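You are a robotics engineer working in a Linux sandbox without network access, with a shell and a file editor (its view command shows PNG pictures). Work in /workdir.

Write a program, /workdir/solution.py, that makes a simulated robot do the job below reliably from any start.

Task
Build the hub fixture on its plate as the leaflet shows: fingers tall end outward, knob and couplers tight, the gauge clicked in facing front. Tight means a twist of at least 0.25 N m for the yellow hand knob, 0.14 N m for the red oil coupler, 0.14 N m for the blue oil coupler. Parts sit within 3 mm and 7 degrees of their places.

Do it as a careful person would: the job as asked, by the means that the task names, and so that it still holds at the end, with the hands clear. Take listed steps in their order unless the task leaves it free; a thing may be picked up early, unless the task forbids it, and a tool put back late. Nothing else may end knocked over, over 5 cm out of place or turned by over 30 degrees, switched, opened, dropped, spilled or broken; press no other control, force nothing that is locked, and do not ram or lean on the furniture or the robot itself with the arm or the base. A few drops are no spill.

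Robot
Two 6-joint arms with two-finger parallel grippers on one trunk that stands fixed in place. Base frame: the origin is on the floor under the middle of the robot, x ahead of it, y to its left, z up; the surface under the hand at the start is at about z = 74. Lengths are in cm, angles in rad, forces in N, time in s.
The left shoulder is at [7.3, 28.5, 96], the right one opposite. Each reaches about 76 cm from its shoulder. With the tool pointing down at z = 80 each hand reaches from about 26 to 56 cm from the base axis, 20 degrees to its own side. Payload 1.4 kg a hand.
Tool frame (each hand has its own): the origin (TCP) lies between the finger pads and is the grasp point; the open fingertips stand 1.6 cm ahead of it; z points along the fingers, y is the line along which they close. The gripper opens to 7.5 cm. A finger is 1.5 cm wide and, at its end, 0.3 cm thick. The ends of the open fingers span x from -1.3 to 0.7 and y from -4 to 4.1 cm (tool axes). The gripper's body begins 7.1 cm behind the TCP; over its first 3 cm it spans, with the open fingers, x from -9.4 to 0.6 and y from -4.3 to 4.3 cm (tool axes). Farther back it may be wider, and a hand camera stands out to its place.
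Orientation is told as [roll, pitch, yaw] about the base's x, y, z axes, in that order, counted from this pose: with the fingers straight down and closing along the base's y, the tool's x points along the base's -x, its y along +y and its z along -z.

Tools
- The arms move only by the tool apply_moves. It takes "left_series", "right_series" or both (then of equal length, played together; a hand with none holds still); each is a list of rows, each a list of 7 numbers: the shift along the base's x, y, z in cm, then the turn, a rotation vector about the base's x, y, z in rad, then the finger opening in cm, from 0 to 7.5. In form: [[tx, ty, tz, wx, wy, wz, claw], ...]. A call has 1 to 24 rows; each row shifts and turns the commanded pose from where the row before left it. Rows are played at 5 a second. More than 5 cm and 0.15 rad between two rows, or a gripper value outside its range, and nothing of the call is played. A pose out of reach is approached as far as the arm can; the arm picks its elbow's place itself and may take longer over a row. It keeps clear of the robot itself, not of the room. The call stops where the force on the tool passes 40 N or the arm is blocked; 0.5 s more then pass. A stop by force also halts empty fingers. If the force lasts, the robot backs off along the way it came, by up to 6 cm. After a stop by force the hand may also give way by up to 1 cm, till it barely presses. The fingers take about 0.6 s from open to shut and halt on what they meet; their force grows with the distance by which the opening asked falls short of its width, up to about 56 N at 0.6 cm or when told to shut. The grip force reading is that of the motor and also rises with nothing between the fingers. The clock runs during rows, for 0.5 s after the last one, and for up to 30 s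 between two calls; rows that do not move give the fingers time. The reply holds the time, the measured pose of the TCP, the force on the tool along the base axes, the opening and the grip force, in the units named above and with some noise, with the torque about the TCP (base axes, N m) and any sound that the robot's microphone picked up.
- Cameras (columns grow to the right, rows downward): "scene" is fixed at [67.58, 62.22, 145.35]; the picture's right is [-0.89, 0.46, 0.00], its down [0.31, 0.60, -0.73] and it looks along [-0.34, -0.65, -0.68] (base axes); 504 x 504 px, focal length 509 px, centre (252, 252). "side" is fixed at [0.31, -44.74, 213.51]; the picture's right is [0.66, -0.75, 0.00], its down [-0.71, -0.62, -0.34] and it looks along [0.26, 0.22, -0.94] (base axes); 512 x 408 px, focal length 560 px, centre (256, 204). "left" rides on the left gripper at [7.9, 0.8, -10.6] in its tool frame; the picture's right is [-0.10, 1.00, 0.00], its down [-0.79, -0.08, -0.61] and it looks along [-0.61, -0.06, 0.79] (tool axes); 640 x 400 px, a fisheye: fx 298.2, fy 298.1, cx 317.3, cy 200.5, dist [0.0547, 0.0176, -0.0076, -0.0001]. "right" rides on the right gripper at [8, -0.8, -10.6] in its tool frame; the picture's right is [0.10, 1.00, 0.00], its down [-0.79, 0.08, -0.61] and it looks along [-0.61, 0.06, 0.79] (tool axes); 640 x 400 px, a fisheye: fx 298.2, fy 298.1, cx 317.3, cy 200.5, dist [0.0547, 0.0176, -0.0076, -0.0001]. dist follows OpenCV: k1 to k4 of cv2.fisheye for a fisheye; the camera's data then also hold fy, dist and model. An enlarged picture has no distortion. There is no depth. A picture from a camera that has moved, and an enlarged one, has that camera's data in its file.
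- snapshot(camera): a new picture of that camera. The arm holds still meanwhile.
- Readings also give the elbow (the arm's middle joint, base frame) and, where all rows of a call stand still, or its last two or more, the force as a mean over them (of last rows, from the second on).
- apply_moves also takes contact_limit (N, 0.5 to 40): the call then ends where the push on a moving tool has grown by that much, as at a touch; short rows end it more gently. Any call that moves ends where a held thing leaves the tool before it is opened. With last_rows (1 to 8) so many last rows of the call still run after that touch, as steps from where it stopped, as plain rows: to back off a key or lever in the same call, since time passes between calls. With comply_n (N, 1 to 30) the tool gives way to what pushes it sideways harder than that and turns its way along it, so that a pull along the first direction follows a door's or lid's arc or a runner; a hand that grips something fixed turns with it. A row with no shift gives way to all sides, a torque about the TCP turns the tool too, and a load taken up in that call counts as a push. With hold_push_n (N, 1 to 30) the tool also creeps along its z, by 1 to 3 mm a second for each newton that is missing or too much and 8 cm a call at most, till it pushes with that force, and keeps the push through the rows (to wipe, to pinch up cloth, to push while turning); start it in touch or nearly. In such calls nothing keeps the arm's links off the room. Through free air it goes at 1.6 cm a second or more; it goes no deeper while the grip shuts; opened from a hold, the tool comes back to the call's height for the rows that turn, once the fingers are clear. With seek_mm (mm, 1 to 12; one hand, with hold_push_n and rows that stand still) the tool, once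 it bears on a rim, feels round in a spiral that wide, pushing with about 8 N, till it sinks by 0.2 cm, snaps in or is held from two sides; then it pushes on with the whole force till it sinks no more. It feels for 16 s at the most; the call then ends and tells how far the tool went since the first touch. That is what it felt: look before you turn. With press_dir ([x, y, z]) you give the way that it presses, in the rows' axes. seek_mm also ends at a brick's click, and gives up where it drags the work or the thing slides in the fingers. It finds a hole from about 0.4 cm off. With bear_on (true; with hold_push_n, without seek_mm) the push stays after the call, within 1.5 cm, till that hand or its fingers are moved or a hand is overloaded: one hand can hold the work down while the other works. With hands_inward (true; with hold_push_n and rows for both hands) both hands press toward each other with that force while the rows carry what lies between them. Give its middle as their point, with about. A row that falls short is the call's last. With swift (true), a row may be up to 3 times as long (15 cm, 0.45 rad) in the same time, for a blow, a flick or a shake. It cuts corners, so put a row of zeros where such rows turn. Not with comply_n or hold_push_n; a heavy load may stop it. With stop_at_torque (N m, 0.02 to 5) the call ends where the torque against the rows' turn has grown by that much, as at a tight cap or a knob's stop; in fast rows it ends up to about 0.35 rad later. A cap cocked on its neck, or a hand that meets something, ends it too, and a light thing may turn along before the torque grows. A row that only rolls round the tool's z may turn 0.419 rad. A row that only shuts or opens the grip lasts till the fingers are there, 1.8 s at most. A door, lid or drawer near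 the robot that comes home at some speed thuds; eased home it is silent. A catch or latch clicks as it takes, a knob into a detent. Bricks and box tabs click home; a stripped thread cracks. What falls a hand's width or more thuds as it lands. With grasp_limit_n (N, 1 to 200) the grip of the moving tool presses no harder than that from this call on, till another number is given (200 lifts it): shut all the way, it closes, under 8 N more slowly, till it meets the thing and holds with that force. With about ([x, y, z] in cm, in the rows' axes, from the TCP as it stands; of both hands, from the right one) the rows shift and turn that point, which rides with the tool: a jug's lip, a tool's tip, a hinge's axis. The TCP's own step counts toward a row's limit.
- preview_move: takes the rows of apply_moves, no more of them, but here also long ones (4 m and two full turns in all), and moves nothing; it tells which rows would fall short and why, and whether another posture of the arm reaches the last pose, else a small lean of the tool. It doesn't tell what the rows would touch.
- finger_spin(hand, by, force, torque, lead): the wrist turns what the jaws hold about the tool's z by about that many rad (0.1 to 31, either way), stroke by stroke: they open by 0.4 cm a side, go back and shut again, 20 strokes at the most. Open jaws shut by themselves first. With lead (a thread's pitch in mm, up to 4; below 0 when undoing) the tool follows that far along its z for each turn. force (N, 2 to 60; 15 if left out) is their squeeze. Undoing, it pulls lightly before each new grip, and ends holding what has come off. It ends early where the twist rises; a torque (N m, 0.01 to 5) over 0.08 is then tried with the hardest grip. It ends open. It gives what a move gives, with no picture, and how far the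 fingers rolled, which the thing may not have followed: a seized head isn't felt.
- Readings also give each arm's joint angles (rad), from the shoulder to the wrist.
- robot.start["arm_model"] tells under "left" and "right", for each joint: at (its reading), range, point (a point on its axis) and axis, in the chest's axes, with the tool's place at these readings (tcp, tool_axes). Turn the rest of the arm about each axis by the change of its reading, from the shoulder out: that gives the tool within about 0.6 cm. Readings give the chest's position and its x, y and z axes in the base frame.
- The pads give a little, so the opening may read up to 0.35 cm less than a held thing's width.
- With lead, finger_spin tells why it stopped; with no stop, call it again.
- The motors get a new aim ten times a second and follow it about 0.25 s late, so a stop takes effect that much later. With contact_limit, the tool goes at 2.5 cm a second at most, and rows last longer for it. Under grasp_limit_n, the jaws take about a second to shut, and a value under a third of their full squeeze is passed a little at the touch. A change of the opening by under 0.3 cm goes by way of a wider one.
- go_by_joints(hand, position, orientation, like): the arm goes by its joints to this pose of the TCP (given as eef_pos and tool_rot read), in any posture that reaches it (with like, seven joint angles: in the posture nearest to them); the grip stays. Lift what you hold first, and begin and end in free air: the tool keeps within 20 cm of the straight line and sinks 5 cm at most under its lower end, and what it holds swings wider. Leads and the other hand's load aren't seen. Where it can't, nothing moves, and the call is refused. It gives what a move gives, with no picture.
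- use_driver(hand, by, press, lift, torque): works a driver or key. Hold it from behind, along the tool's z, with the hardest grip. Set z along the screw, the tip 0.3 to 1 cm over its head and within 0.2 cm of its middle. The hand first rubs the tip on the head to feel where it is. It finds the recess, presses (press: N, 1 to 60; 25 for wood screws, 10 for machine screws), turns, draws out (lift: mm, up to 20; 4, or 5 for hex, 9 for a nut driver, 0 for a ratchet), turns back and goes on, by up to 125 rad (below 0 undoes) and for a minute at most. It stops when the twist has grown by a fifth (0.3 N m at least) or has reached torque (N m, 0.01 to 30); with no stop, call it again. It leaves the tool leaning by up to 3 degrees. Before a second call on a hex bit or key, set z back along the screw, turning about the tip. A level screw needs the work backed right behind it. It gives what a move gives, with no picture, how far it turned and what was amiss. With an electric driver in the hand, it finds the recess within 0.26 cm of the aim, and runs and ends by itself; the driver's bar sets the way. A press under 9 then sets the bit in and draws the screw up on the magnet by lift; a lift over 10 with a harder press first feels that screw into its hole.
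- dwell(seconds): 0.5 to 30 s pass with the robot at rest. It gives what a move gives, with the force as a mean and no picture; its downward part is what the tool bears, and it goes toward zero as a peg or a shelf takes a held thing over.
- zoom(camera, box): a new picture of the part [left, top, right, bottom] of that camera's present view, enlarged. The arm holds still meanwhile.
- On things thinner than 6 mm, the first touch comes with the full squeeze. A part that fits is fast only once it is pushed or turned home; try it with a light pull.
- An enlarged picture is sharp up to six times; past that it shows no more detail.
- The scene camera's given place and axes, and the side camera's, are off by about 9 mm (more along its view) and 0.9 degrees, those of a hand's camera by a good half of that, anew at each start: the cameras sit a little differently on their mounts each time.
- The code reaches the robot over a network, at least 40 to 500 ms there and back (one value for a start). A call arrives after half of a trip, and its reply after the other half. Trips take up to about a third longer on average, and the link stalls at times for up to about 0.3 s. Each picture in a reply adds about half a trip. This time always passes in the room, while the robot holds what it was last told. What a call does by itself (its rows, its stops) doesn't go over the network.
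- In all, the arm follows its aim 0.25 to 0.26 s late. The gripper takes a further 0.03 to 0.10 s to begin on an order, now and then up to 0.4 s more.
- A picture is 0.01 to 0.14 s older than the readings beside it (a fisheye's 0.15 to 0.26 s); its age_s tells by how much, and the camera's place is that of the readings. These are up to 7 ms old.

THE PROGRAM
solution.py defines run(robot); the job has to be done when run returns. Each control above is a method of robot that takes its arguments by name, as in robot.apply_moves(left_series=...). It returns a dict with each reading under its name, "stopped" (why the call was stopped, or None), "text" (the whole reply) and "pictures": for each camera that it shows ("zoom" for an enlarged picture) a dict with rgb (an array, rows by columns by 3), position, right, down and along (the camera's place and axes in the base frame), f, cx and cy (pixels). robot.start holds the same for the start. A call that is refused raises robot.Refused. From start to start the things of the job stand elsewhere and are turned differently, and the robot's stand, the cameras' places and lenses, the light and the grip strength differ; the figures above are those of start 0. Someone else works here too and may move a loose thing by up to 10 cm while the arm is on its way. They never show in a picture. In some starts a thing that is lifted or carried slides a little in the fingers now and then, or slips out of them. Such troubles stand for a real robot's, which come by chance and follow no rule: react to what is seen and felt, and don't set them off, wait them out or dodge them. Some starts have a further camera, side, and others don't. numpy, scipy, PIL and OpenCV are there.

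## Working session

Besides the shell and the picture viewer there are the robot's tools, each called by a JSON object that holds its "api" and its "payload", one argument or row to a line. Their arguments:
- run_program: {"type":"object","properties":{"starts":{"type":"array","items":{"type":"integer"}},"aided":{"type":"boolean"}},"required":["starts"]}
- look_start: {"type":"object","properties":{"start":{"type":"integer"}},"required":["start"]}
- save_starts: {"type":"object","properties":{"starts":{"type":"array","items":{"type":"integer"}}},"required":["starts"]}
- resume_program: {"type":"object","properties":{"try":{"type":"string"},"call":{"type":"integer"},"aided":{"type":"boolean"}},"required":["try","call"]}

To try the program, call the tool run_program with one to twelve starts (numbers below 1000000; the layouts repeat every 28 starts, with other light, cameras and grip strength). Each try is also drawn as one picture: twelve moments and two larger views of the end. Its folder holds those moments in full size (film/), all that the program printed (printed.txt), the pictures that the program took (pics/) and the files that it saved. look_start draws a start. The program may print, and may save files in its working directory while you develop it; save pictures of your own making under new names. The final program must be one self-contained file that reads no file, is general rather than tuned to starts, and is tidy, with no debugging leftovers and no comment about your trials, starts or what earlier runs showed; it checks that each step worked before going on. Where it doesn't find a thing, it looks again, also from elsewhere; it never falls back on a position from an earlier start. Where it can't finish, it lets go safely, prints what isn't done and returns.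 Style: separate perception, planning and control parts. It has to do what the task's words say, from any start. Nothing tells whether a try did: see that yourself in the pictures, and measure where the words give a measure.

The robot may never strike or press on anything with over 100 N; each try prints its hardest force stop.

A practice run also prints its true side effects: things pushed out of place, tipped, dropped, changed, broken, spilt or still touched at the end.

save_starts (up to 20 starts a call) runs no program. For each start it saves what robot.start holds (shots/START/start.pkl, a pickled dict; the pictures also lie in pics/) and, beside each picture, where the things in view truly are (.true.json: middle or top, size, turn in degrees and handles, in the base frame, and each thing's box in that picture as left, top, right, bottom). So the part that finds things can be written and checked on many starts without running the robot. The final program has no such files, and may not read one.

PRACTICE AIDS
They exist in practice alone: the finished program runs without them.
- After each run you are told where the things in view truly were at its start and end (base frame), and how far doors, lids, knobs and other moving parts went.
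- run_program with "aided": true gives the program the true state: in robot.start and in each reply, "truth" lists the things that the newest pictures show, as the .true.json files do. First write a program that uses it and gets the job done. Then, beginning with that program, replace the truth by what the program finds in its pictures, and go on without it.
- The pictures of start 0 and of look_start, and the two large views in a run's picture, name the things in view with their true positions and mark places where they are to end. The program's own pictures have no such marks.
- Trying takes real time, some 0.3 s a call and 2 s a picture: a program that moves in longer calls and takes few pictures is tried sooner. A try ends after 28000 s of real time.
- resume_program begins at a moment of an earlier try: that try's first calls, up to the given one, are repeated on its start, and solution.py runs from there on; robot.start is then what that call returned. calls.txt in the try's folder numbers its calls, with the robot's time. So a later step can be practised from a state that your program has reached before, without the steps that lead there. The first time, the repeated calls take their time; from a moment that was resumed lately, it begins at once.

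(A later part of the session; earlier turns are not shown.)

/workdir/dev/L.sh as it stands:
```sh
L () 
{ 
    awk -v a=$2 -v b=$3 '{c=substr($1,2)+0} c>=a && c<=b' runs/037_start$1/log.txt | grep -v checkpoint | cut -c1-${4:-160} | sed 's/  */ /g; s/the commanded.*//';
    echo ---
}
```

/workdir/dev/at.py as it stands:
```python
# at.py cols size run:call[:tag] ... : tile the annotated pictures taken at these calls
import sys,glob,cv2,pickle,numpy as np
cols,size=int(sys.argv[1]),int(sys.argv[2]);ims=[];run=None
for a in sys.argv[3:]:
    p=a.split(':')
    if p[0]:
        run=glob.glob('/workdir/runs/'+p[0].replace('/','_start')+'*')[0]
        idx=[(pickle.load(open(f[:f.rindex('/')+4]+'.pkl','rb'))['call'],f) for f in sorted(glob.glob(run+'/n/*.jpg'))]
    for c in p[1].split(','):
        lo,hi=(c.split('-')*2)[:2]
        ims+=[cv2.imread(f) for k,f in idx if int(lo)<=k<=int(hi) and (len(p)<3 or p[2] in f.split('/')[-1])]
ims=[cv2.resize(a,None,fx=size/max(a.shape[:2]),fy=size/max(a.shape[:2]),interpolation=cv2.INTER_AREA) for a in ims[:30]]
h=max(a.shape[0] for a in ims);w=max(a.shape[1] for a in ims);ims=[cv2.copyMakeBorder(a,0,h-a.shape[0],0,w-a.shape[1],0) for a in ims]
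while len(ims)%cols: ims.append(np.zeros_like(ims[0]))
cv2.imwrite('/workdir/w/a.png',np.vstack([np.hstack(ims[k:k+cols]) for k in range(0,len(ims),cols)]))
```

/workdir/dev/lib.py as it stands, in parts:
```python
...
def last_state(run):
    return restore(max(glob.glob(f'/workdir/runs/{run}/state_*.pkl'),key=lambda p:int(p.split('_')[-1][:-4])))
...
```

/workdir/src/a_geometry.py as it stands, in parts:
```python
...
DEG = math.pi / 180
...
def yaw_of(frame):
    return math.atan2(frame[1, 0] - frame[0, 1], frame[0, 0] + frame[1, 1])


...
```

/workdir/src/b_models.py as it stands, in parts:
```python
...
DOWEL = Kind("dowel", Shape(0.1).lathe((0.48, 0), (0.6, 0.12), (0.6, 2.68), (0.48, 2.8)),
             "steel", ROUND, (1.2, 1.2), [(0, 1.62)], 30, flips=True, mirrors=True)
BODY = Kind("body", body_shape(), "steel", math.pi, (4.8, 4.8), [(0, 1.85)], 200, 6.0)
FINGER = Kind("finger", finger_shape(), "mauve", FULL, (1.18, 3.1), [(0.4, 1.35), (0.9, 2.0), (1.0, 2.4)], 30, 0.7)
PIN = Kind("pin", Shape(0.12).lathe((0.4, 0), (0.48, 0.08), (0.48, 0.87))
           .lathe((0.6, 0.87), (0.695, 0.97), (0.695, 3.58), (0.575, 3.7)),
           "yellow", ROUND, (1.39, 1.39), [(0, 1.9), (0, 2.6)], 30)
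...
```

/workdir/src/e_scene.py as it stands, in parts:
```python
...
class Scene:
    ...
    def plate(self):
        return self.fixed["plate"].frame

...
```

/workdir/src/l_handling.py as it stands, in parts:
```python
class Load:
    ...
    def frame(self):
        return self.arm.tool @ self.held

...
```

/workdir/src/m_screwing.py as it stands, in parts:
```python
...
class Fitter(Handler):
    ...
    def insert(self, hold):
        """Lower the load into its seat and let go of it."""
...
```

```bash
cd /workdir; python dev/sum.py 037; ls runs | tail -15; ls runs/037_start44 | head -20; df -h . | tail -1
```

```text
037_start29  |81 dowR0:dv |97 dowR8:dv |114 bodR24:ddv |132 finR0:dv |148 finR0:dv |164 finR0:dv |180 finR0: <187 cannot be put there as it is> |198 finR16:dsvv |218 finR0:dv |234 finR0h:dv |252 finR44>: |255 finR49>: |270 finR24:dv |287 finR29>: |289 finR34h>: |291 finR24h>: <295 fingers do not get round fin> |296 finR29hh>: <300 fingers do not get round fin> |301 finR0h>: |303 finR8hh>: <307 fingers do not get round fin> |308 finR24>: <312 fingers do not get round fin> |313 finR44h>: |315 finR44h>: |317 finR24h>: <321 fingers do not get round fin> |322 finR44h>: <326 fingers do not get round fin> |327 finR49h>: |329 finR34>: |331 finR29hh>: <335 fingers do not get round fin> |336 finR44h>: <340 fingers do not get round fin> |341 finR24>: |343 finR8hh>: <347 fingers do not get round fin> |348 finR16h>: <352 fingers do not get round fin> |353 finR24>: |368 finR24:dsv |387 pinR16:dv |403 pinR16:dv |419 sprR16:dv |435 colR24:ddv |453 conR0^:dv |469 knoL0>: |484 knoR0:dcTv <572 knob does not sit in its pla> |573 knoR24: <579  5 : force on tool passed it> <583 while putting aside:  6 : ar> <584  6 : arm was blocked > <596 right arm does not get where>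 <678 missing ['knob']> <++++++++678 no knob is to be found>
037_start32  |82 dowR29:dsv |99 dowL0:dv |116 bodL29:ds*5dds*4dds*4 <166 body does not go in> |177 bodL29: <185  19 : held thing left tool> <276 missing ['body']> <++++++++++354 no body is to be found> <1223 right arm does not get where>
037_start34  <+112 no way is found to bring a d> |192 dowR0:dv <++++++++++++++210 no way is found to bring a d>
037_start35  |76 dowR29:dv |92 dowL34:ds*2v |112 bodL24:ddv |130 finR24:ds*2v |150 finR24:dsv |167 finR24:ds*2dv |187 finR24:dv |204 finR10:dv |220 finR8:dv |238 finR24>: |253 finR24:dv |271 finR16>: |285 finL24: <288 is not where it was> |292 finL24: <295 is not where it was> |300 finL24: <303 is not where it was> |308 finL24: <311 is not where it was> |316 finL24: <319 is not where it was> |324 finL24: <327 is not where it was> |332 finL24: <335 is not where it was> |340 finL24: <343 is not where it was> |348 finL24: <351 is not where it was> |356 finL24: <359 is not where it was> |364 finL24: <367 is not where it was> |372 finL24: <375 is not where it was> |380 finL24: <383 is not where it was> |388 finL24:ds*9dv |435 pinL29:dsv |452 pinL16:dv |469 sprR10:dv |486 colL24:ddsv |506 conL24^:dv |523 knoL24:dcTv |610 redR0:ds*2cTv |667 bluR0:ds*2cds*2cTv |733 gauR16:d (snap)v
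037_start37  |79 dowR24:dv |95 dowR39:ds*3dv |117 bodL34>: <120 body is not where it was> |124 bodL29>: |138 bodR34:ds*2v |159 finR34h:dsvv |179 finR34h:dsdvv |199 finR30^~6:dv |215 finR16>: |229 finR30^~6:dvv |248 finR39: |250 finR39>: |264 finR20:dv |281 finR49>: (thud) <289  9 : held thing left tool> |297 finR34h>: |312 finL34:dv |333 finR16h>: |348 finR24: <351 is not where it was> |355 finR24:dv <+++++++++++++++++++++++++++372 no way is found to bring a t>
037_start41  |78 dowL39^:ds*2v |98 dowL24:dv |114 bodL34:ddv |132 finR29>: |147 finL39^: <158 is not in hand as it should > |169 finL39h: <179 is not in hand as it should > |190 finL39hh: <197 is not in hand as it should > <198 while putting aside:  1 : he> |203 finR16>: |218 finL39^: <229 is not in hand as it should > <232 while putting aside: is not > |239 finL39^:ds*4 <262 is not in hand as it should > |273 finL39h:ds*8 <308 is not in hand as it should > |319 finL39hh:ds*2v |339 finR39>: |355 finL30^~9:dv |374 finR16>: |390 finL39^:ds*4 <414 is not in hand as it should > |425 finL39h: <435 is not in hand as it should > <438 while putting aside: is not > |445 finL39^: <455 is not in hand as it should > <458 while putting aside: is not > |465 finL39^:ds*8 <501 is not in hand as it should > |512 finL39h: <522 is not in hand as it should > <525 while putting aside: is not > |532 finL39^: <542 is not in hand as it should > <545 while putting aside: is not > |552 finL39^: <562 is not in hand as it should > <565 while putting aside: is not > |572 finL39^:ds*12 <618 does not go in> |629 finL39h:dsdv |649 finR0>: |664 finL28^~3:ds*2v |690 finR0>: |705 finL30^~9: <712 fingers do not get round fin> |713 finL35h^~9:dvv |732 finR16>: |747 finL24:dv |766 finR34>: |782 finR34:dsv <+++++++++++800 no way is found to bring a t>
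037_start44  |83 dowR0:dv |99 dowR29:dv |115 bodR34: <117 body is not where it was> |121 bodR34:ddv |139 finR8:ds*3v |160 finR8: <167 cannot be put there as it is> |178 finR8: <186  7 : held thing left tool> |192 finR24:dsvv |212 finR0:dsv |230 finR10:ds*2v |250 finR29: <258  5 : held thing left tool> |294 finR34>: |309 finR0:dsv |326 finR10hh:dv <++343 no way is found to bring a t> <553 missing ['finger']> <++++++553 no way is found to bring a t> |948 finR34:ds*12 <991 does not go in> |1003 finR16h:ds*12 <1046 does not go in> |1058 finR10^:ds*12 <1103 does not go in> |1115 finR16^: <+++++++++++1117 no way is found to bring a t> |1193 finR24: <++++1197 no way is found to bring a t>
037_start47  |77 dowR34:dv |93 dowL34:ds*2v |113 bodL39: <115 body is not where it was> |119 bodL44: <127  8 : held thing left tool> |136 bodL39:ddv |156 finR49hh^: <167 is not in hand as it should > |178 finR49hh^:ds*4 <200 is not in hand as it should > |211 finR44h^:ds*4 <235 is not in hand as it should > |246 finR44h^: <253 is not in hand as it should > <254 while putting aside:  1 : he> |259 finR49hh^: <270 is not in hand as it should > |281 finR44h^: <291 is not in hand as it should > |302 finR49hh^: <312 is not in hand as it should > <315 while putting aside: is not > |322 finR49hh^:ds*4 <344 is not in hand as it should > <347 while putting aside: is not > |354 finR49hh^:ds*8 <389 is not in hand as it should > |400 finR44h^: <406  5 : held thing left tool> |412 finR49hh^: <423 is not in hand as it should > |434 finR44h^: <445 is not in hand as it should > |456 finR49hh^:ds*4 <478 is not in hand as it should > |489 finR0>: |503 finR49hh^: <513 is not in hand as it should > <516 while putting aside: is not > |523 finR49hh^: <533 is not in hand as it should > |544 finR44h^: |546 finR49hh^: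 <557 is not in hand as it should > <560 while putting aside: is not > |567 finR44h^:ds*4 <591 is not in hand as it should > <597 while putting aside: right a> <600 right arm does not get where> |604 finR49hh^: (thud) <607 right arm does not get where> |608 finR49hh^: <611 right arm does not get where> |612 finR44h^: <615 right arm does not get where> |616 finR8>: <619 right arm does not get where> |620 finR16>: <623 right arm does not get where> |624 finR44h^: <627 right arm does not get where> |628 finR49hh^: <631 right arm does not get where> |632 finR44h^: <635 right arm does not get where> |636 finR49hh^: <639 right arm does not get where> |640 finR44h^: <643 right arm does not get where> |644 finR29>: |659 finR49hh^: <670 is not in hand as it should > <673 while putting aside: is not > |680 finR8>: |694 finR44h^: <701 cannot be put there as it is> |712 finR49hh^:ds*4 <734 is not in hand as it should > |745 finR0>: |759 finR49hh^: <770 is not in hand as it should > <773 while putting aside: is not > |780 finR0>: |795 finR49hh^: <805 is not in hand as it should > <808 while putting aside: is not > |815 finR0>: |829 finR49hh^: <839 is not in hand as it should > <842 while putting aside: is not > |849 finR0>:
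037_start53  |76 dowR24:dv |92 dowR24:dv |108 bodL34: <111 body is not where it was> |115 bodL39:dsddv |135 finR34h: <146 is not in hand as it should > |157 finR34h: <167 is not in hand as it should > |178 finR34h: <188 is not in hand as it should > |199 finR34h: <206 a pose is out of right arm's> |217 finR34h: <227 is not in hand as it should > |238 finR29: <248 is not in hand as it should > |259 finR34h: <270 is not in hand as it should > |281 finR29: <291 is not in hand as it should > |302 finR29: <312 is not in hand as it should > |323 finR29:dvv |341 finR29:dsvv |360 finR29^~3: <371 is not in hand as it should > |382 finR29^~3: <392 is not in hand as it should > |403 finR34h^~3: <413 is not in hand as it should > |424 finR29^~3: <434 is not in hand as it should > |445 finR29^~3: <455 is not in hand as it should > |466 finR29^~3: <476 is not in hand as it should > |487 finR29^~3: <497 is not in hand as it should > |508 finR29^~3: <515 cannot be put there as it is> |526 finR34hh^~3: <536 is not in hand as it should > |547 finR34hh^~3: <557 is not in hand as it should > |568 finR34h^~3:ds*2dvv |591 finR34hh:dsvv |611 finR10:ds*3v |633 finR10:ds*10v |680 finR0>: |695 finR24: <698 is not where it was> |702 finR24:dsdv |721 finR24h>: |735 finR24:dv |755 pinR8>: |769 pinL39: <777 pin cannot be put there as i> |788 pinL39h:dsv <++++++++++++++805 no way is found to bring a p>
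037_start54  |80 dowR0:dv |96 dowR8:dv |112 bodR29:dsdv |131 finR24:dv |147 finR24:dv |163 finR16:dv |179 finR8:dv |195 finR39>: <202 is not in hand as it should > <203 while putting aside:  1 : he> |208 finR34>: |222 finR0:dv |238 finR39>: |254 finR24:dv |274 finR39>: |288 finR24:dv |306 finR34>: |308 finR44>: |322 finR24: <325 is not where it was> |330 finR24:dsv |349 pinR34:dv |365 pinR16:dv |381 sprR16:dsv |398 colR16: <400 collet is not where it was> |404 colR16:ddsv |423 conR16^:dv |439 knoL24>: |454 knoR16:dcTv |541 redR0:ds*2cTv |594 bluR8: <596 blue coupler is not where it> |602 bluR8:ds*2cds*2cds*2cds*2cds*2cTv |707 gauR24:d (snap)v
033_start0
034_start0
035_start0
036_start0
036_start9
037_start29
037_start32
037_start34
037_start35
037_start37
037_start41
037_start44
037_start47
037_start53
037_start54
calls.txt
film
film.png
log.txt
n
pics
printed.txt
solution.py
state_1003.pkl
state_1058.pkl
state_1115.pkl
state_1117.pkl
state_1122.pkl
state_1129.pkl
state_1134.pkl
state_1141.pkl
state_1146.pkl
state_115.pkl
state_1159.pkl
state_1164.pkl
/dev/vda        252G  4.7G   77G   6% /
```

View /workdir/start0/pics/000_scene.png

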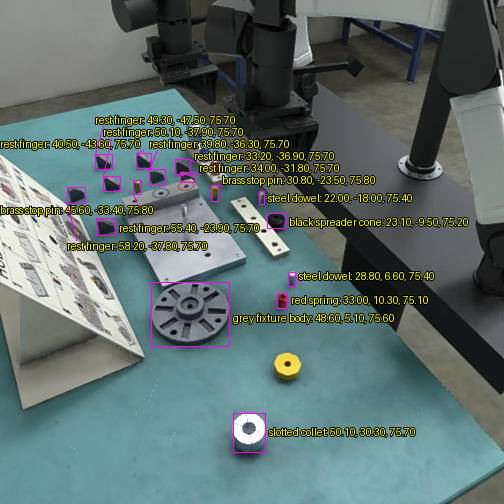

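```bash
cd /workdir; ls runs/037_start37/film; ls shots | head -40 | tr '\n' ' '; ls w | tr '\n' ' '; cat > w/ends.py <<'E'
import sys;sys.path.insert(0,'/workdir/dev');exec(open('/workdir/dev/lib.py').read())
for r in (37,41,44,53,34,32):
    b=last_state(f'037_start{r}')
    print(r,'plate',b.scene.plate[:3,3],yaw_of(b.scene.plate)/DEG)
    for p in b.scene.parts:
        if not p.fitted and p.kind in (FINGER,PIN,DOWEL,BODY): print('   ',p.kind.name,p.frame[:3,3],'x',p.frame[:3,0],'z',p.frame[:3,2])
E
cd w; python ends.py
```

```text
00_0s.png
01_44s.png
02_69s.png
03_108s.png
04_140s.png
05_211s.png
06_263s.png
07_383s.png
08_499s.png
09_738s.png
10_866s.png
11_974s.png
0 1 10 11 12 13 14 15 16 17 18 19 2 20 21 22 23 24 25 26 27 3 4 5 6 7 8 9 a.png b.png ba0.py cal.pkl far.py fing.py geo.py holes.py kin.py lay.png m_scene0.png m_scene1.png m_scene2.png mont.py o1.txt o2.txt pl2.py plan.py plate.json plates.pkl plates2.pkl plot.py prof seats.py stat.py stat2.py t.py t1.py t2.py tile.py 37 plate [ 57.099 -10.285  76.   ] 1.0861745580014026
    pin [ 36.755 -21.279  73.994] x [ 1.    -0.     0.001] z [-0.001 -0.002  1.   ]
    pin [ 59.544 -44.903  74.004] x [ 1.     0.    -0.002] z [ 0.002 -0.     1.   ]
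    finger [ 59.726 -51.886  74.609] x [0.998 0.058 0.   ] z [ 0.058 -0.998  0.002]
41 plate [58.509  7.771 76.   ] -1.1654340422175116
    pin [47.747 18.773 73.993] x [ 1. -0.  0.] z [-0.    -0.002  1.   ]
    pin [69.017  0.762 74.001] x [ 1. -0.  0.] z [-0.    -0.001  1.   ]
    finger [51.563 27.987 74.591] x [-0.26  -0.966 -0.   ] z [ 0.966 -0.26  -0.001]
44 plate [ 46.59  -20.838  76.   ] 0.6457944628836851
    pin [ 33.997 -14.613  74.688] x [ 0.001  0.    -1.   ] z [1.    0.006 0.001]
    pin [ 23.897 -12.689  73.996] x [ 1.     0.    -0.002] z [ 0.002 -0.002  1.   ]
    finger [ 44.285 -43.961  75.549] x [-0.    -0.001 -1.   ] z [-0.713 -0.702  0.001]
    finger [ 58.509 -36.391  74.588] x [-0.679 -0.734 -0.   ] z [ 0.734 -0.679 -0.   ]
53 plate [52.987 -4.789 76.   ] 1.969832810628115
    pin [ 40.464 -12.234  74.7  ] x [ 0. -0. -1.] z [ 1.    -0.015  0.   ]
34 plate [ 37.566 -10.433  76.   ] 1.5790638530721763
    body [41.302  7.628 73.915] x [0.096 0.995 0.001] z [ 0.005 -0.001  1.   ]
    pin [ 19.127 -20.455  74.001] x [ 1.     0.    -0.002] z [ 0.002 -0.     1.   ]
    finger [ 37.411 -32.676  73.995] x [ 0.99   0.143 -0.001] z [0.    0.003 1.   ]
    finger [ 29.828 -30.34   73.998] x [0.875 0.483 0.   ] z [ 0.    -0.002  1.   ]
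    finger [ 27.565 -42.398  74.003] x [ 0.983 -0.182  0.   ] z [-0.001 -0.002  1.   ]
    finger [ 27.386 -48.027  74.01 ] x [ 1.    -0.006  0.001] z [-0.001 -0.002  1.   ]
    pin [ 30.269 -55.716  74.011] x [ 1.     0.    -0.001] z [ 0.001 -0.001  1.   ]
    finger [ 36.059 -37.862  73.995] x [ 0.891 -0.454  0.   ] z [0.001 0.002 1.   ]
    finger [ 49.243 -32.43   74.002] x [ 0.936 -0.351  0.001] z [-0.     0.001  1.   ]
    finger [ 30.389 -37.548  73.994] x [ 0.972 -0.234  0.   ] z [0.    0.001 1.   ]
    finger [ 45.325 -51.148  73.999] x [ 0.798  0.603 -0.002] z [0.    0.003 1.   ]
    dowel [16.471 -0.042 74.003] x [ 1.     0.    -0.002] z [ 0.002 -0.     1.   ]
32 plate [53.274  4.69  76.   ] 0.5969835362213127
    pin [34.597 23.409 73.999] x [ 1.     0.    -0.004] z [ 0.004 -0.001  1.   ]
    pin [36.068 27.554 73.998] x [ 1.    -0.    -0.003] z [0.003 0.001 1.   ]
    finger [ 48.532 -24.036  73.988] x [1.    0.029 0.001] z [-0.001 -0.     1.   ]
    finger [ 46.934 -15.122  73.995] x [0.919 0.394 0.001] z [-0.001  0.002  1.   ]
    finger [ 49.588 -29.751  74.002] x [ 0.895 -0.447 -0.001] z [ 0.    -0.001  1.   ]
    finger [ 58.929 -14.68   73.997] x [0.759 0.651 0.   ] z [-0. -0.  1.]
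    finger [ 52.084 -17.277  73.986] x [0.936 0.351 0.001] z [-0.001 -0.     1.   ]
    finger [ 65.424 -24.927  74.004] x [ 0.996 -0.091 -0.001] z [0.001 0.003 1.   ]
    finger [ 68.424 -17.855  73.985] x [ 0.818  0.576 -0.   ] z [-0.001  0.002  1.   ]
    finger [ 62.874 -30.045  73.999] x [0.58  0.815 0.001] z [-0.    -0.001  1.   ]
```

```bash
cd /workdir; ls shots/9 shots/9/pics; python - <<'E'
import json,glob
d=json.load(open(glob.glob('shots/9/pics/*scene.true.json')[0]))
print(type(d)); 
for t in (d if isinstance(d,list) else d.get('things',d))[:30]: print(json.dumps(t)[:230])
E
cat w/seats.py
```

```text
shots/9:
pics
start.pkl

shots/9/pics:
000_left.json
000_left.png
000_left.true.json
000_right.json
000_right.png
000_right.true.json
000_scene.json
000_scene.png
000_scene.true.json
000_side.json
000_side.png
000_side.true.json
<class 'dict'>
{"name": "steel dowel", "centre": [47.7, -6.3, 75.4], "size": [1.2, 1.2, 2.8], "yaw": -54.0, "tilt": 0, "foot_top_z": [74.0, 76.8], "box": [154, 228, 162, 239]}
{"name": "brass stop pin", "centre": [37.0, -22.0, 75.8], "size": [1.4, 1.4, 3.7], "yaw": 107.0, "tilt": 0, "foot_top_z": [74.0, 77.6], "box": [144, 311, 154, 324]}
{"name": "steel dowel", "centre": [48.4, -23.6, 75.4], "size": [1.2, 1.2, 2.8], "yaw": 32.0, "tilt": 0, "foot_top_z": [74.0, 76.8], "box": [202, 288, 209, 299]}
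{"name": "brass stop pin", "centre": [59.3, -45.5, 75.8], "size": [1.4, 1.4, 3.7], "yaw": 142.0, "tilt": 0, "foot_top_z": [74.0, 77.6], "box": [317, 344, 326, 356]}
{"name": "grey fixture body", "centre": [62.5, 8.1, 75.6], "size": [13.6, 13.6, 3.2], "yaw": -72.0, "tilt": 0, "foot_top_z": [74.0, 77.2], "box": [152, 134, 213, 184]}
{"name": "rest finger", "centre": [54.7, -29.2, 75.7], "size": [3.1, 1.2, 3.4], "yaw": 13.0, "tilt": 0, "foot_top_z": [74.0, 77.4], "box": [241, 286, 256, 308]}
{"name": "rest finger", "centre": [64.3, -29.5, 75.7], "size": [3.1, 1.2, 3.4], "yaw": -35.0, "tilt": 0, "foot_top_z": [74.0, 77.4], "box": [281, 266, 298, 279]}
{"name": "rest finger", "centre": [55.5, -33.2, 75.7], "size": [3.1, 1.2, 3.4], "yaw": 13.0, "tilt": 0, "foot_top_z": [74.0, 77.4], "box": [257, 300, 272, 322]}
{"name": "rest finger", "centre": [54.9, -48.7, 75.7], "size": [3.1, 1.2, 3.4], "yaw": 3.0, "tilt": 0, "foot_top_z": [74.0, 77.4], "box": [303, 369, 322, 389]}
{"name": "rest finger", "centre": [55.3, -37.8, 75.7], "size": [3.1, 1.2, 3.4], "yaw": 9.0, "tilt": 0, "foot_top_z": [74.0, 77.4], "box": [270, 320, 287, 341]}
{"name": "rest finger", "centre": [65.3, -33.1, 75.7], "size": [3.1, 1.2, 3.4], "yaw": 5.0, "tilt": 0, "foot_top_z": [74.0, 77.4], "box": [297, 273, 314, 294]}
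{"name": "rest finger", "centre": [49.1, -34.1, 75.7], "size": [3.1, 1.2, 3.4], "yaw": -31.0, "tilt": 0, "foot_top_z": [74.0, 77.4], "box": [231, 326, 248, 340]}
{"name": "rest finger", "centre": [67.3, -50.8, 75.7], "size": [3.1, 1.2, 3.4], "yaw": -12.0, "tilt": 0, "foot_top_z": [74.0, 77.4], "box": [363, 340, 384, 358]}
{"name": "red spring", "centre": [41.7, -24.4, 75.1], "size": [1.7, 1.7, 2.2], "yaw": 69.0, "tilt": 0, "foot_top_z": [74.0, 76.2], "box": [173, 310, 184, 322]}
{"name": "slotted collet", "centre": [60.2, 35.3, 75.7], "size": [4.6, 4.6, 3.4], "yaw": -137.0, "tilt": 0, "foot_top_z": [74.0, 77.4], "box": [106, 78, 127, 99]}
{"name": "black spreader cone", "centre": [43.2, 11.4, 75.2], "size": [3.8, 3.8, 2.4], "yaw": -162.0, "tilt": 0, "foot_top_z": [74.0, 76.4]}
exec(open('dev/lib.py').read())
pl=pickle.load(open('w/plates2.pkl','rb'))
class A:
    def __init__(s,side): s.side=side;s.linkage=Linkage(side,np.eye(4))
arms=[A('right'),A('left')]
for s in map(int,sys.argv[1].split(',')):
    sc=Scene();sc.set_plate(upright(pl[s][0],pl[s][1],76));sc.fixed['leaflet']=Thing(LEAFLET,sc.plate@pose((15,0,-2)))
    out=[]
    for k,seats in SEATS.items():
        for seat in seats:
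            tg=Site(sc,k,sc.plate@seat,seat=True)
            hs=tg.holds(arms,tg.frame)
            def d(h):
                t=h.frame@h.grip.tool
                return f'{h.arm.side[0]}{round(math.acos(min(1,-t[2,2]))/DEG)}'+('X' if h.grip.cost>=2 else 'h'*round(h.grip.cost/.35))+'^'*int(h.frame[2,3]>tg.frame[2,3]+.1)+(f'~{lean_of(h.frame)/DEG:.0f}' if lean_of(h.frame)>.01 else '')+f'/{h.cost:.1f}'
            out.append(f'{k.name[:3]}:'+(d(hs[0]) if hs else 'NONE'))
            p=Thing(k.shape,sc.plate@seat,k);p.fitted=True;sc.parts.append(p)
    print(s,np.round(pl[s][:2]),' '.join(out))
```

```bash
cd /workdir; cat > w/lay.py <<'E'
import json,glob,pickle,numpy as np
L={}
for s in range(28):
    things={}
    for f in glob.glob(f'/workdir/shots/{s}/pics/*.true.json'):
        d=json.load(open(f));ts=d.get('things') or list(d.values())[0]
        for t in ts:
            if 'centre' in t: things[(t['name'],tuple(t['centre']))]=t
    L[s]=list(things.values())
    import collections
    c=collections.Counter(t['name'] for t in L[s])
    print(s,len(L[s]),[(t['name'],t['centre'],t['tilt'],t['foot_top_z']) for t in L[s] if t.get('tilt',0)>5 or t['foot_top_z'][0]>74.1], 'nf',c['rest finger'])
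pickle.dump(L,open('/workdir/w/layouts.pkl','wb'))
print(collections.Counter(t['name'] for s in L for t in L[s]))
E
python w/lay.py
```

```text
0 16 [] nf 8
1 16 [] nf 8
2 16 [] nf 8
3 16 [] nf 8
4 16 [] nf 8
5 16 [] nf 8
6 16 [] nf 8
7 16 [] nf 8
8 16 [] nf 8
9 16 [] nf 8
10 16 [] nf 8
11 16 [] nf 8
12 16 [] nf 8
13 16 [] nf 8
14 16 [] nf 8
15 16 [] nf 8
16 16 [('brass stop pin', [36.8, -15.3, 74.7], 90, [73.7, 75.7])] nf 8
17 16 [] nf 8
18 16 [] nf 8
19 16 [] nf 8
20 16 [] nf 8
21 16 [] nf 8
22 16 [] nf 8
23 16 [] nf 8
24 16 [] nf 8
25 16 [('brass stop pin', [41.8, -13.3, 74.7], 90, [73.7, 75.7])] nf 8
26 16 [] nf 8
27 16 [] nf 8
Counter({'rest finger': 224, 'steel dowel': 56, 'brass stop pin': 56, 'grey fixture body': 28, 'red spring': 28, 'slotted collet': 28, 'black spreader cone': 28})
```

```bash
cd /workdir; source dev/L.sh; L 37 281 300; L 41 190 206; L 44 178 195;  L 44 250 296; L 47 246 262; L 47 400 414; L 54 195 210; L 32 177 200
```

```text
[281] base 0.70 592 [ 0.003 0.216 0.013 -0.003 0.002 0.004]
[281] seated finger 0.96 90 [-0.051 -0.011 0.081 0.008 -0.011 -0.007]
[281] == plan finger 2.47 right 2.98 tilt 49.01 0.00 up 0.00 roll 0.00 relay [ 67.918 -50.005 73.998] 0.03
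[283] refind finger 0.7853261 [-0.407 0.001 -0.002 0. 0. 0.007]
[285] at grasp [ 0.121 -0.001 0.004] [0.08 0.261 0.083]
[286] gripped finger 1.14 25.80
[288] held 0.77 65 [ 0.321 -0.036 0.308] [ -0.042 -10.163 0.307] 1.14
[289] stopped: apply_moves stopped in row 9 (right hand): the held thing left the tool; 
[289] heard: thud
[289] !! stopped in row 9 (right hand): the held thing left the tool; 
[297] missing []
[297] == plan finger 4.44 right 2.28 tilt 34.01 0.35 up 0.00 roll 0.00 relay [ 64.215 -28.744 73.998] 0.05
[299] refind finger 0.86253124 [-0.195 0.194 -0.005 0. -0.001 -0.028]
---
[190] == plan finger 3.61 left 2.98 tilt 39.00 0.70 up 0.00 roll 0.00 direct [47.2 25.95 74. ] 0.00
[192] refind finger 0.79919565 [-0.033 0.18 -0.004 0.001 -0.001 0.007]
[194] at grasp [ 0.058 -0.039 -0.017] [-0.051 0.27 -0.389]
[195] gripped finger 1.12 24.70
[197] held 0.03 111 [0.004 0.001 0.057] [ 0.003 0.637 -0.018] 0.00
[197] !! the finger is not in the hand as it should be
[198] stopped: apply_moves stopped in row 1 (left hand): the held thing left the tool; 
[198] !! while putting aside: stopped in row 1 (left hand): the held thing left the tool; 
[203] missing []
[203] == plan finger 3.91 right 2.98 tilt 16.00 0.00 up 0.00 roll 0.00 relay [ 53.432 -12.107 73.997] 0.16
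[206] refind finger 0.8046887 [ 0.039 0.081 0.004 -0. -0. 0.025]
---
[178] == plan finger 0.48 right 2.98 tilt 8.00 0.00 up 0.00 roll 0.00 direct [ 53.055 -41.371 73.998] 0.02
[180] refind finger 0.80998874 [ 0.305 0.187 -0.017 -0. -0.001 -0.018]
[182] at grasp [-0.071 0.024 -0.151] [-0.201 -0.009 -0.006]
[183] gripped finger 1.15 24.60
[185] held 0.82 85 [-0.002 -0.02 0.122] [-0.127 0.588 -0.552] 1.15
[186] stopped: apply_moves stopped in row 7 (right hand): the held thing left the tool; 
[186] !! stopped in row 7 (right hand): the held thing left the tool; 
[192] missing []
[192] == plan finger 0.86 right 2.98 tilt 24.00 0.00 up 0.00 roll 0.00 direct [ 56.034 -47.367 74. ] 0.03
[194] refind finger 0.9047569 [ 0.359 0.066 -0.002 -0. 0. 0.016]
---
[250] base 0.69 613 [ 0.104 -0.146 0.074 0.005 -0.002 -0.001]
[250] seated finger 0.95 110 [-0.004 0.004 0.233 0.004 -0.003 0.012]
[250] == plan finger 1.77 right 2.98 tilt 29.00 0.00 up 0.00 roll 0.00 direct [ 62.028 -41.518 73.997] 0.15
[253] refind finger 0.96106094 [ 0.555 0.075 -0.007 0.001 -0.001 -0.016]
[255] at grasp [-0.01 0.223 -0.124] [0.157 0.349 0.024]
[256] at grasp [0.022 0.147 0.043] [ 0.193 -0.366 -0.034]
[257] gripped finger 1.18 24.50
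[258] stopped: apply_moves stopped in row 5 (right hand): the held thing left the tool; 
[258] !! stopped in row 5 (right hand): the held thing left the tool; 
[294] missing []
[294] == plan finger 0.86 right 2.98 tilt 33.99 0.00 up 0.00 roll 0.00 relay [ 61.47 -47.775 74.006] 0.17
[296] refind finger 0.8700751 [ 0.182 -0.063 -0.009 0.001 -0. 0.029]
---
[246] == plan finger 5.98 right 2.98 tilt 44.00 0.35 up 0.40 roll 0.00 direct [ 40.332 -51.809 74. ] 0.00
[248] refind finger 0.8685304 [ 0.206 -0.176 -0.007 -0.001 -0.001 0.001]
[250] at grasp [-0.162 -0.046 -0.084] [-0.155 -0.014 0.191]
[251] gripped finger 1.13 25.20
[253] held 0.14 88 [ 0. 0.061 -0.813] [ 0.056 -0.093 0.004] 0.00
[253] !! the finger is not in the hand as it should be
[254] stopped: apply_moves stopped in row 1 (right hand): the held thing left the tool; 
[254] !! while putting aside: stopped in row 1 (right hand): the held thing left the tool; 
[259] missing []
[259] == plan finger 5.84 right 2.98 tilt 49.00 0.70 up 0.40 roll 0.00 direct [ 43.759 -52.025 73.998] 0.14
[261] refind finger 0.8383333 [ 0.285 -0.07 0.013 -0. -0.001 0.027]
---
[400] == plan finger 5.76 right 2.98 tilt 44.00 0.35 up 0.40 roll 0.00 direct [ 52.863 -42.17 74.058] 2.12
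[402] refind finger 0.9254386 [ 0.066 -0.031 -0.004 -0.001 0.001 0.005]
[404] at grasp [ 0.022 0.096 -0.101] [-0.213 0.156 -0.026]
[405] gripped finger 1.12 25.90
[406] stopped: apply_moves stopped in row 5 (right hand): the held thing left the tool; 
[406] !! stopped in row 5 (right hand): the held thing left the tool; 
[412] missing []
[412] == plan finger 5.66 right 2.98 tilt 49.00 0.70 up 0.40 roll 0.00 direct [ 53.583 -41.998 74.004] 0.06
[414] refind finger 0.8476124 [-0.039 -0.094 -0.01 -0. -0. -0.002]
---
[195] base 0.62 623 [-0.079 0.064 -0.028 0.004 0.001 0.002]
[195] seated finger 0.92 53 [ 0.001 -0.009 0.037 0.011 -0.004 0.027]
[195] == plan finger 1.11 right 2.98 tilt 39.02 0.00 up 0.00 roll 0.00 relay [ 64.958 -38.372 73.994] 0.04
[197] refind finger 0.82742524 [ 0.376 -0.053 -0.001 0. 0.001 0.054]
[199] at grasp [-0.139 0.012 -0.134] [-0.014 -0.065 0.409]
[200] gripped finger 1.16 25.60
[202] held 0.44 80 [-0.505 -0.146 0.344] [-0.15 15.514 -0.543] 0.70
[202] !! the finger is not in the hand as it should be
[203] stopped: apply_moves stopped in row 1 (right hand): the held thing left the tool; 
[203] !! while putting aside: stopped in row 1 (right hand): the held thing left the tool; 
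[208] missing []
[208] == plan finger 0.92 right 2.98 tilt 34.02 0.00 up 0.00 roll 0.00 relay [ 59.993 -49.731 74.001] 0.10
[210] refind finger 0.8351989 [ 0.15 -0.034 -0.002 0.001 0.001 0.009]
---
[177] == plan body 0.77 left 6.60 tilt 29.00 0.00 up 0.00 roll 0.00 direct [45.256 26.562 74. ] 0.00
[179] holes [None, None, None, None]
[179] holes [None, None, None, None]
[179] other 0.62934995 0.39664143 0.13
[179] refind body 0.62934995 [ 0.33 -0.186 -0.101 -0.001 -0.008 -0.004]
[181] at grasp [-0.06 -0.045 -0.012] [ 0.053 -0.071 0.114]
[182] gripped body 4.74 59.90
[184] held 0.73 755 [ 0.215 0.001 -0.181] [-0.043 -0.007 0.062] 4.74
[185] stopped: apply_moves stopped in row 19 (left hand): the held thing left the tool; 
[185] !! stopped in row 19 (left hand): the held thing left the tool; 
---
```

```bash
cd /workdir; source dev/L.sh; L 29 252 272; L 29 287 313; L 29 565 600; python dev/at.py 4 400 037/29:254,257,293,298,567-572:e 037/35:288,295,390:refind
```

```text
[252] base 0.67 626 [-0.146 0.001 -0.07 0.005 -0.002 -0.001]
[252] seated finger 0.95 87 [-0.016 -0.021 0.028 0.006 -0.016 0.009]
[252] == plan finger 3.22 right 2.98 tilt 44.09 0.00 up 0.00 roll 0.00 relay [ 56.464 -55.215 74.002] 0.12
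[255] refind finger 0.8284831 [0.829 0.371 0.009 0.001 0.001 0.042]
[255] == plan finger 3.41 right 2.98 tilt 49.13 0.00 up 0.00 roll 0.00 relay [ 56.94 -54.441 74.01 ] 0.13
[257] refind finger 0.83661306 [-0.302 -0.18 0.011 -0. 0.001 -0.01 ]
[259] at grasp [-0.177 0.013 -0.026] [-0.171 -0.277 0.022]
[260] gripped finger 1.16 24.20
[262] held 0.84 82 [-0.019 -0.042 0.382] [ 0.196 -1.505 0.283] 1.15
[266] held 0.88 84 [0.023 0.038 0.007] [0.088 0.046 0.042] 1.15
[267] set down [-0.035 -0.078 0.234] [-2.3, 0.9, 4.3]
[270] == plan finger 1.20 right 2.98 tilt 24.00 0.00 up 0.00 roll 0.00 direct [ 37.037 -55.012 74. ] 0.00
---
[287] base 0.61 1069 [-0.023 0.159 0.029 -0.003 0. 0.003]
[287] seated finger 0.97 76 [ 0.005 0.023 0.138 -0.002 0.01 0.002]
[287] == plan finger 5.25 right 1.78 tilt 29.00 0.00 up 0.00 roll 0.00 relay [ 43.188 -35.413 73.999] 0.07
[289] other 0.7505711 0.7760367 0.13
[289] refind finger 0.7505711 [ 0.318 0.084 -0.009 -0.002 0.001 -0.006]
[289] == plan finger 6.47 right 1.78 tilt 34.04 0.35 up 0.00 roll 0.00 relay [ 43.435 -35.197 73.99 ] 0.08
[291] refind finger 0.91064256 [ 0.261 0.08 -0.01 -0.001 -0.002 0.016]
[291] == plan finger 6.97 right 1.78 tilt 23.93 0.35 up 0.00 roll 0.00 relay [ 43.634 -35.01 73.98 ] 0.14
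[293] refind finger 0.9092668 [-0.106 -0.02 -0.022 0.003 -0.001 0. ]
[295] at grasp [-1.231 0.117 -0.753] [-0.095 -1.864 0.334]
[295] !! the fingers do not get round the finger
[296] == plan finger 7.17 right 1.78 tilt 28.90 0.70 up 0.00 roll 0.00 relay [ 43.549 -35.076 73.958] 0.11
[298] refind finger 0.91290563 [-0.044 -0.21 0.001 0.002 -0.001 -0.012]
[300] at grasp [-1.033 0.08 -0.35 ] [-0.12 -1.639 0.044]
[300] !! the fingers do not get round the finger
[301] == plan finger 6.54 right 1.78 tilt 0.24 0.35 up 0.00 roll 0.00 relay [ 43.605 -35.283 73.959] 0.24
[303] refind finger 0.8216008 [-0.052 0.176 -0.014 0. 0. 0.012]
[303] == plan finger 7.07 right 1.78 tilt 7.86 0.70 up 0.00 roll 0.00 relay [ 43.481 -35.148 73.946] 0.24
[305] refind finger 0.92277896 [-0.01 -0.157 0.006 0.002 0.001 -0.005]
[307] at grasp [-0.128 0.073 -0.69 ] [0.189 0.039 0.078]
[307] !! the fingers do not get round the finger
[308] == plan finger 6.43 right 1.78 tilt 23.91 0.00 up 0.00 roll 0.00 relay [ 43.543 -35.292 73.951] 0.33
[310] refind finger 0.9080252 [ 0.078 -0.031 0.012 0. -0.001 0.003]
[312] at grasp [-0.993 0.205 -1.423] [ 0.358 -0.811 0.005]
[312] !! the fingers do not get round the finger
[313] == plan finger 6.56 right 1.78 tilt 43.85 0.35 up 0.00 roll 0.00 relay [ 43.627 -35.285 73.963] 0.36
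---
[565] stopped: apply_moves stopped in row 16 (right hand): the torque grew by the amount asked; 
[565] stroke -26.26 0.13 [ 0.055 -0.261 0.073] -0.16 3.98
[569] tighten [0.2 0.39 0.55 0.53] 0.06
[572] base 0.70 1659 [ 0.087 -0.035 -0.035 -0.002 0.002 -0.002]
[572] seated knob 0.89 158 [-0.074 -0.014 0.318 0.002 -0.014 -0.207]
[572] !! the knob does not sit in its place
[573] == plan knob 0.67 right 5.93 tilt 24.00 0.00 up 0.00 roll 0.00 direct [ 41.689 -17.026 83.418] 0.82
[575] other 0.7190049 0.28462029 0.00
[575] refind knob 0.7190049 [ 0.008 0.168 -0.061 -0.001 0.001 -0.001]
[577] at grasp [0.04 0.082 0.046] [-0.216 -0.061 0.559]
[578] gripped knob 4.00 54.90
[579] stopped: apply_moves stopped in row 5 (right hand): the force on the tool passed its limit at 44 N (the readings are from after the stop); 
[579] !! stopped in row 5 (right hand): the force on the tool passed its limit at 44 N (the readings are from after the stop); 
[581] resume [-0.001 -0.056 -0.059 0.096 -0. -0.002]
[582] held 0.88 129 [ 0.025 0.007 -0.215] [ 0.116 -1.527 0.025] 4.02
[583] stopped: apply_moves stopped in row 6 (right hand): the arm was blocked (hand on something outside); 
[583] !! while putting aside: stopped in row 6 (right hand): the arm was blocked (hand on something outside); 
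[584] stopped: apply_moves stopped in row 6 (right hand): the arm was blocked (hand on something outside); 
[584] !! stopped in row 6 (right hand): the arm was blocked (hand on something outside); 
[594] resume [-0.014 0.018 -0.067 0.056 -0.007 -0.015]
[595] resume [ 0.019 -0.051 0.061 -0.051 -0.009 0.015]
[596] resume [ 0.018 -0.051 0.062 -0.052 -0.012 0.013]
[596] !! the right arm does not get where it should
---
```

View /workdir/w/a.png

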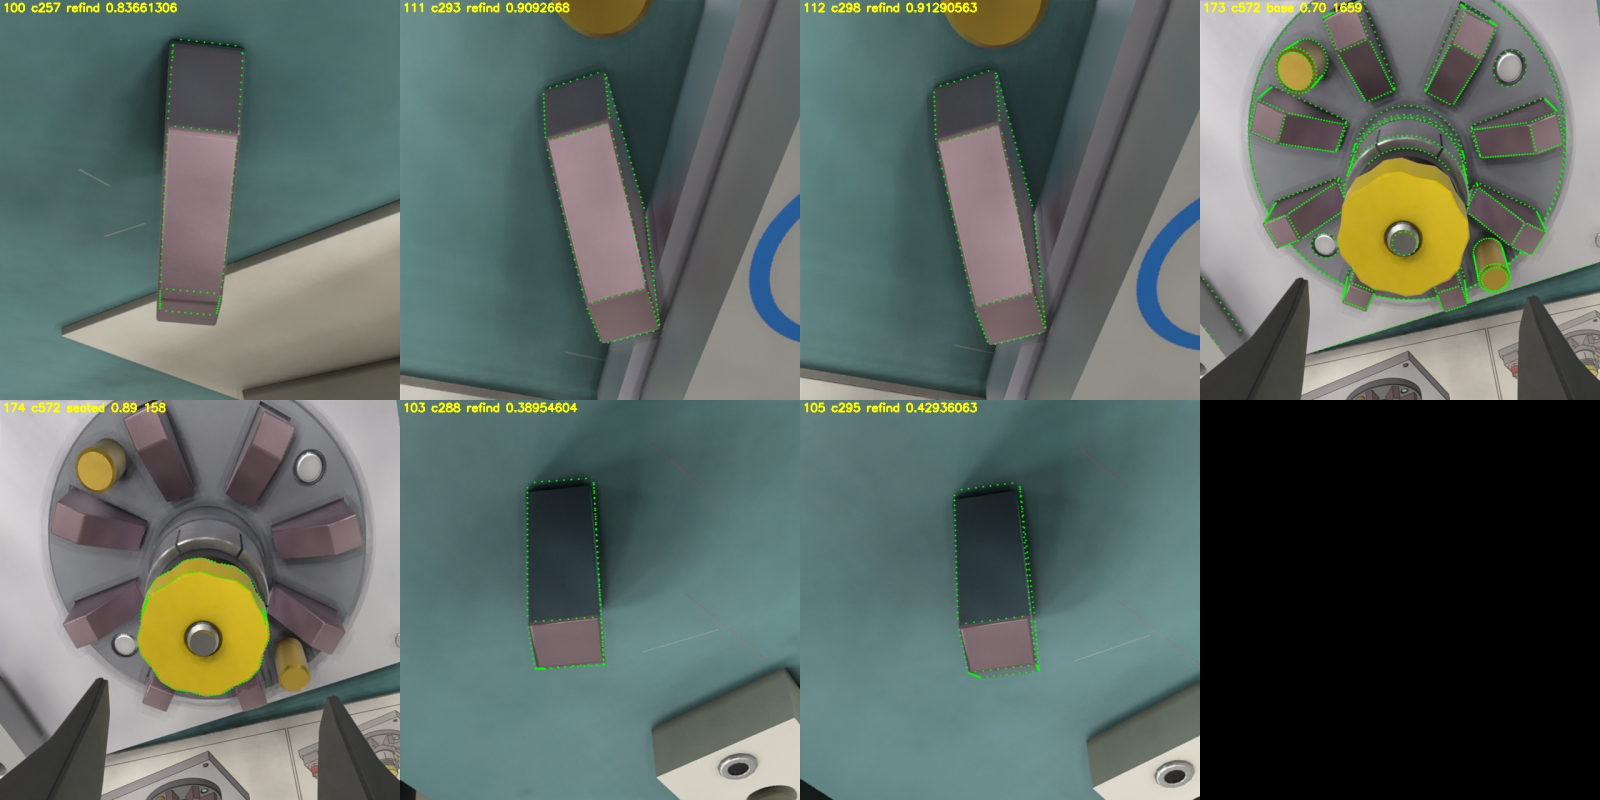

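```bash
cd /workdir; source dev/L.sh; L 32 116 135; for r in 37 44 47 53; do grep -h "holes\|refind body\|other" runs/037_start$r/log.txt | head -9 | cut -c1-90; echo; done; grep -h "refind collet\|refind blue\|other" runs/037_start54/log.txt | cut -c1-100; python dev/at.py 4 400 037/32:118-125,186-200 037/37:120:refind 037/44:117:refind 037/47:115:refind 037/53:111:refind 037/54:400,596:refind
```

```text
[116] base 0.81 100 [-0.2 -0.059 -0.074 0. 0.002 -0.005]
[116] seated dowel 0.87 90 [ 0.019 -0.008 0.032 0.005 0.001 -0. ]
[116] == plan body 0.69 left 6.60 tilt 29.00 0.00 up 0.00 roll 0.00 direct [61.185 21.318 73.915] 0.33
[118] holes [None, None, None, None]
[118] refind body 0.78779906 [ 0.202 0.008 -0.043 -0. -0.004 0.001]
[120] at grasp [-0.052 -0.089 -0.166] [ 0.132 -0.342 -0.54 ]
[121] gripped body 4.80 60.00
[123] held 0.72 764 [-0.087 -0.007 -0.116] [ 0.02 -0.08 0.308] 4.80
[126] held 0.73 762 [-0.059 0.049 -0.121] [ 0.01 -0.141 0.309] 4.80
[126] base 0.86 264 [ 0.1 -0.036 0.087 -0.002 -0.003 0. ]
[127] dab 9.40 [0. 0.] [ 0.057 0.032 -0.296] [0.16 0.578 0.168] [-4.0, 2.0, -4.4]
[128] stir 9.40 [0. 0.] [-0.005 0.009 -0.986] [-0.217 0.262 -0.147] [-5.0, 2.9, -5.8]
[130] dab 1.40 [0. 0.] [ 0.137 -0.092 -0.138] [ 0.251 0.349 -0.056] [1.1, -0.5, -1.2]
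[131] stir 1.40 [0. 0.] [ 0.141 -0.11 -0.135] [ 0.217 0.571 -0.088] [-2.5, 1.5, -3.8]
[132] dab 1.40 [-0. 0.] [ 0.138 -0.136 -0.146] [ 0.3 0.519 -0.143] [-0.4, 1.2, -1.6]
[133] stir 1.40 [-0. 0.] [ 0.169 -0.063 -0.134] [ 0.396 0.585 -0.456] [-2.1, 0.8, -3.2]
[134] dab 1.40 [ 0.006 -0.07 ] [ 0.136 -0.101 -0.133] [ 0.39 0.663 -0.144] [0.9, 0.0, -2.0]
[135] stir 1.40 [ 0.006 -0.07 ] [ 0.073 -0.164 -0.11 ] [ 0.431 0.909 -0.089] [-0.4, 0.5, -2.4]
---
[44] holes [0.583, 0.596, 0.5, 0.517]
[97]   other 0.6323877 0.6323877 0.10
[120] holes [None, None, None, None]
[120] holes [None, None, None, None]
[120]   other 0.29310662 0.36158124 0.04
[120] refind body 0.36158124 [-2.404  2.83   2.04  -0.005  0.003  1.568]
[124] holes [0.583, 0.608, 0.502, 0.517]
[126] holes [0.571, 0.596, 0.504, 0.49]
[126] holes [0.56, None, None, 0.583]

[46] holes [None, None, None, None]
[117] holes [None, None, None, None]
[117] holes [None, None, None, None]
[117]   other 0.41767067 0.39692175 0.05
[117] refind body 0.41767067 [-0.429 -0.309  0.086 -0.     0.002  0.01 ]
[121] holes [0.615, 0.623, 0.515, 0.519]
[123] holes [0.606, 0.602, 0.504, 0.51]
[123] holes [None, None, None, None]
[123]   other 0.7234755 0.43364763 0.03

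[45] holes [0.585, 0.596, 0.515, 0.502]
[115] holes [None, None, None, None]
[115] holes [None, None, None, None]
[115]   other 0.19687876 0.37146914 0.05
[115] refind body 0.37146914 [ 3.687 -3.151  2.069  0.001  0.004  0.27 ]
[119] holes [None, None, None, None]
[121] holes [None, None, None, None]
[121] holes [None, None, None, None]
[121]   other 0.674879 0.34785607 0.02

[46] holes [0.513, 0.544, 0.588, 0.606]
[111] holes [None, None, None, 0.65]
[111] holes [None, None, None, None]
[111]   other 0.13046147 0.28709117 0.02
[111] refind body 0.28709117 [-1.234 -5.159  2.105 -0.006  0.001 -1.651]
[115] holes [0.585, 0.594, 0.51, 0.502]
[117] holes [0.6, 0.558, 0.498, 0.492]
[117] holes [None, None, None, None]
[117]   other 0.62782806 0.33506024 0.08

[257]   other 0.75869286 0.70006555 90.00
[291]   other 0.493865 0.5496194 0.11
[325]   other 0.45994067 0.48598063 0.07
[333]   other 0.46937284 0.5246237 0.05
[400]   other 0.447542 0.45159578 0.14
[400] refind collet 0.447542 [-0.088 -0.252 -0.036  0.003 -0.001  0.   ]
[406]   other 0.66757154 0.56825143 0.13
[406] refind collet 0.66757154 [ 0.041 -0.054 -0.07   0.001 -0.002 -0.   ]
[457]   other 0.7765957 0.7712766 0.07
[543]   other 0.6731249 0.606729 0.09
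[596]   other 0.47010964 0.44082123 0.01
[596] refind blue coupler 0.47010964 [-0.206  0.093  0.01   0.001 -0.001 -0.   ]
[604]   other 0.5064721 0.50862753 0.04
[604] refind blue coupler 0.5064721 [-0.101 -0.27  -0.029 -0.     0.001  0.   ]
[709]   other 0.5427588 0.30417967 0.01
```

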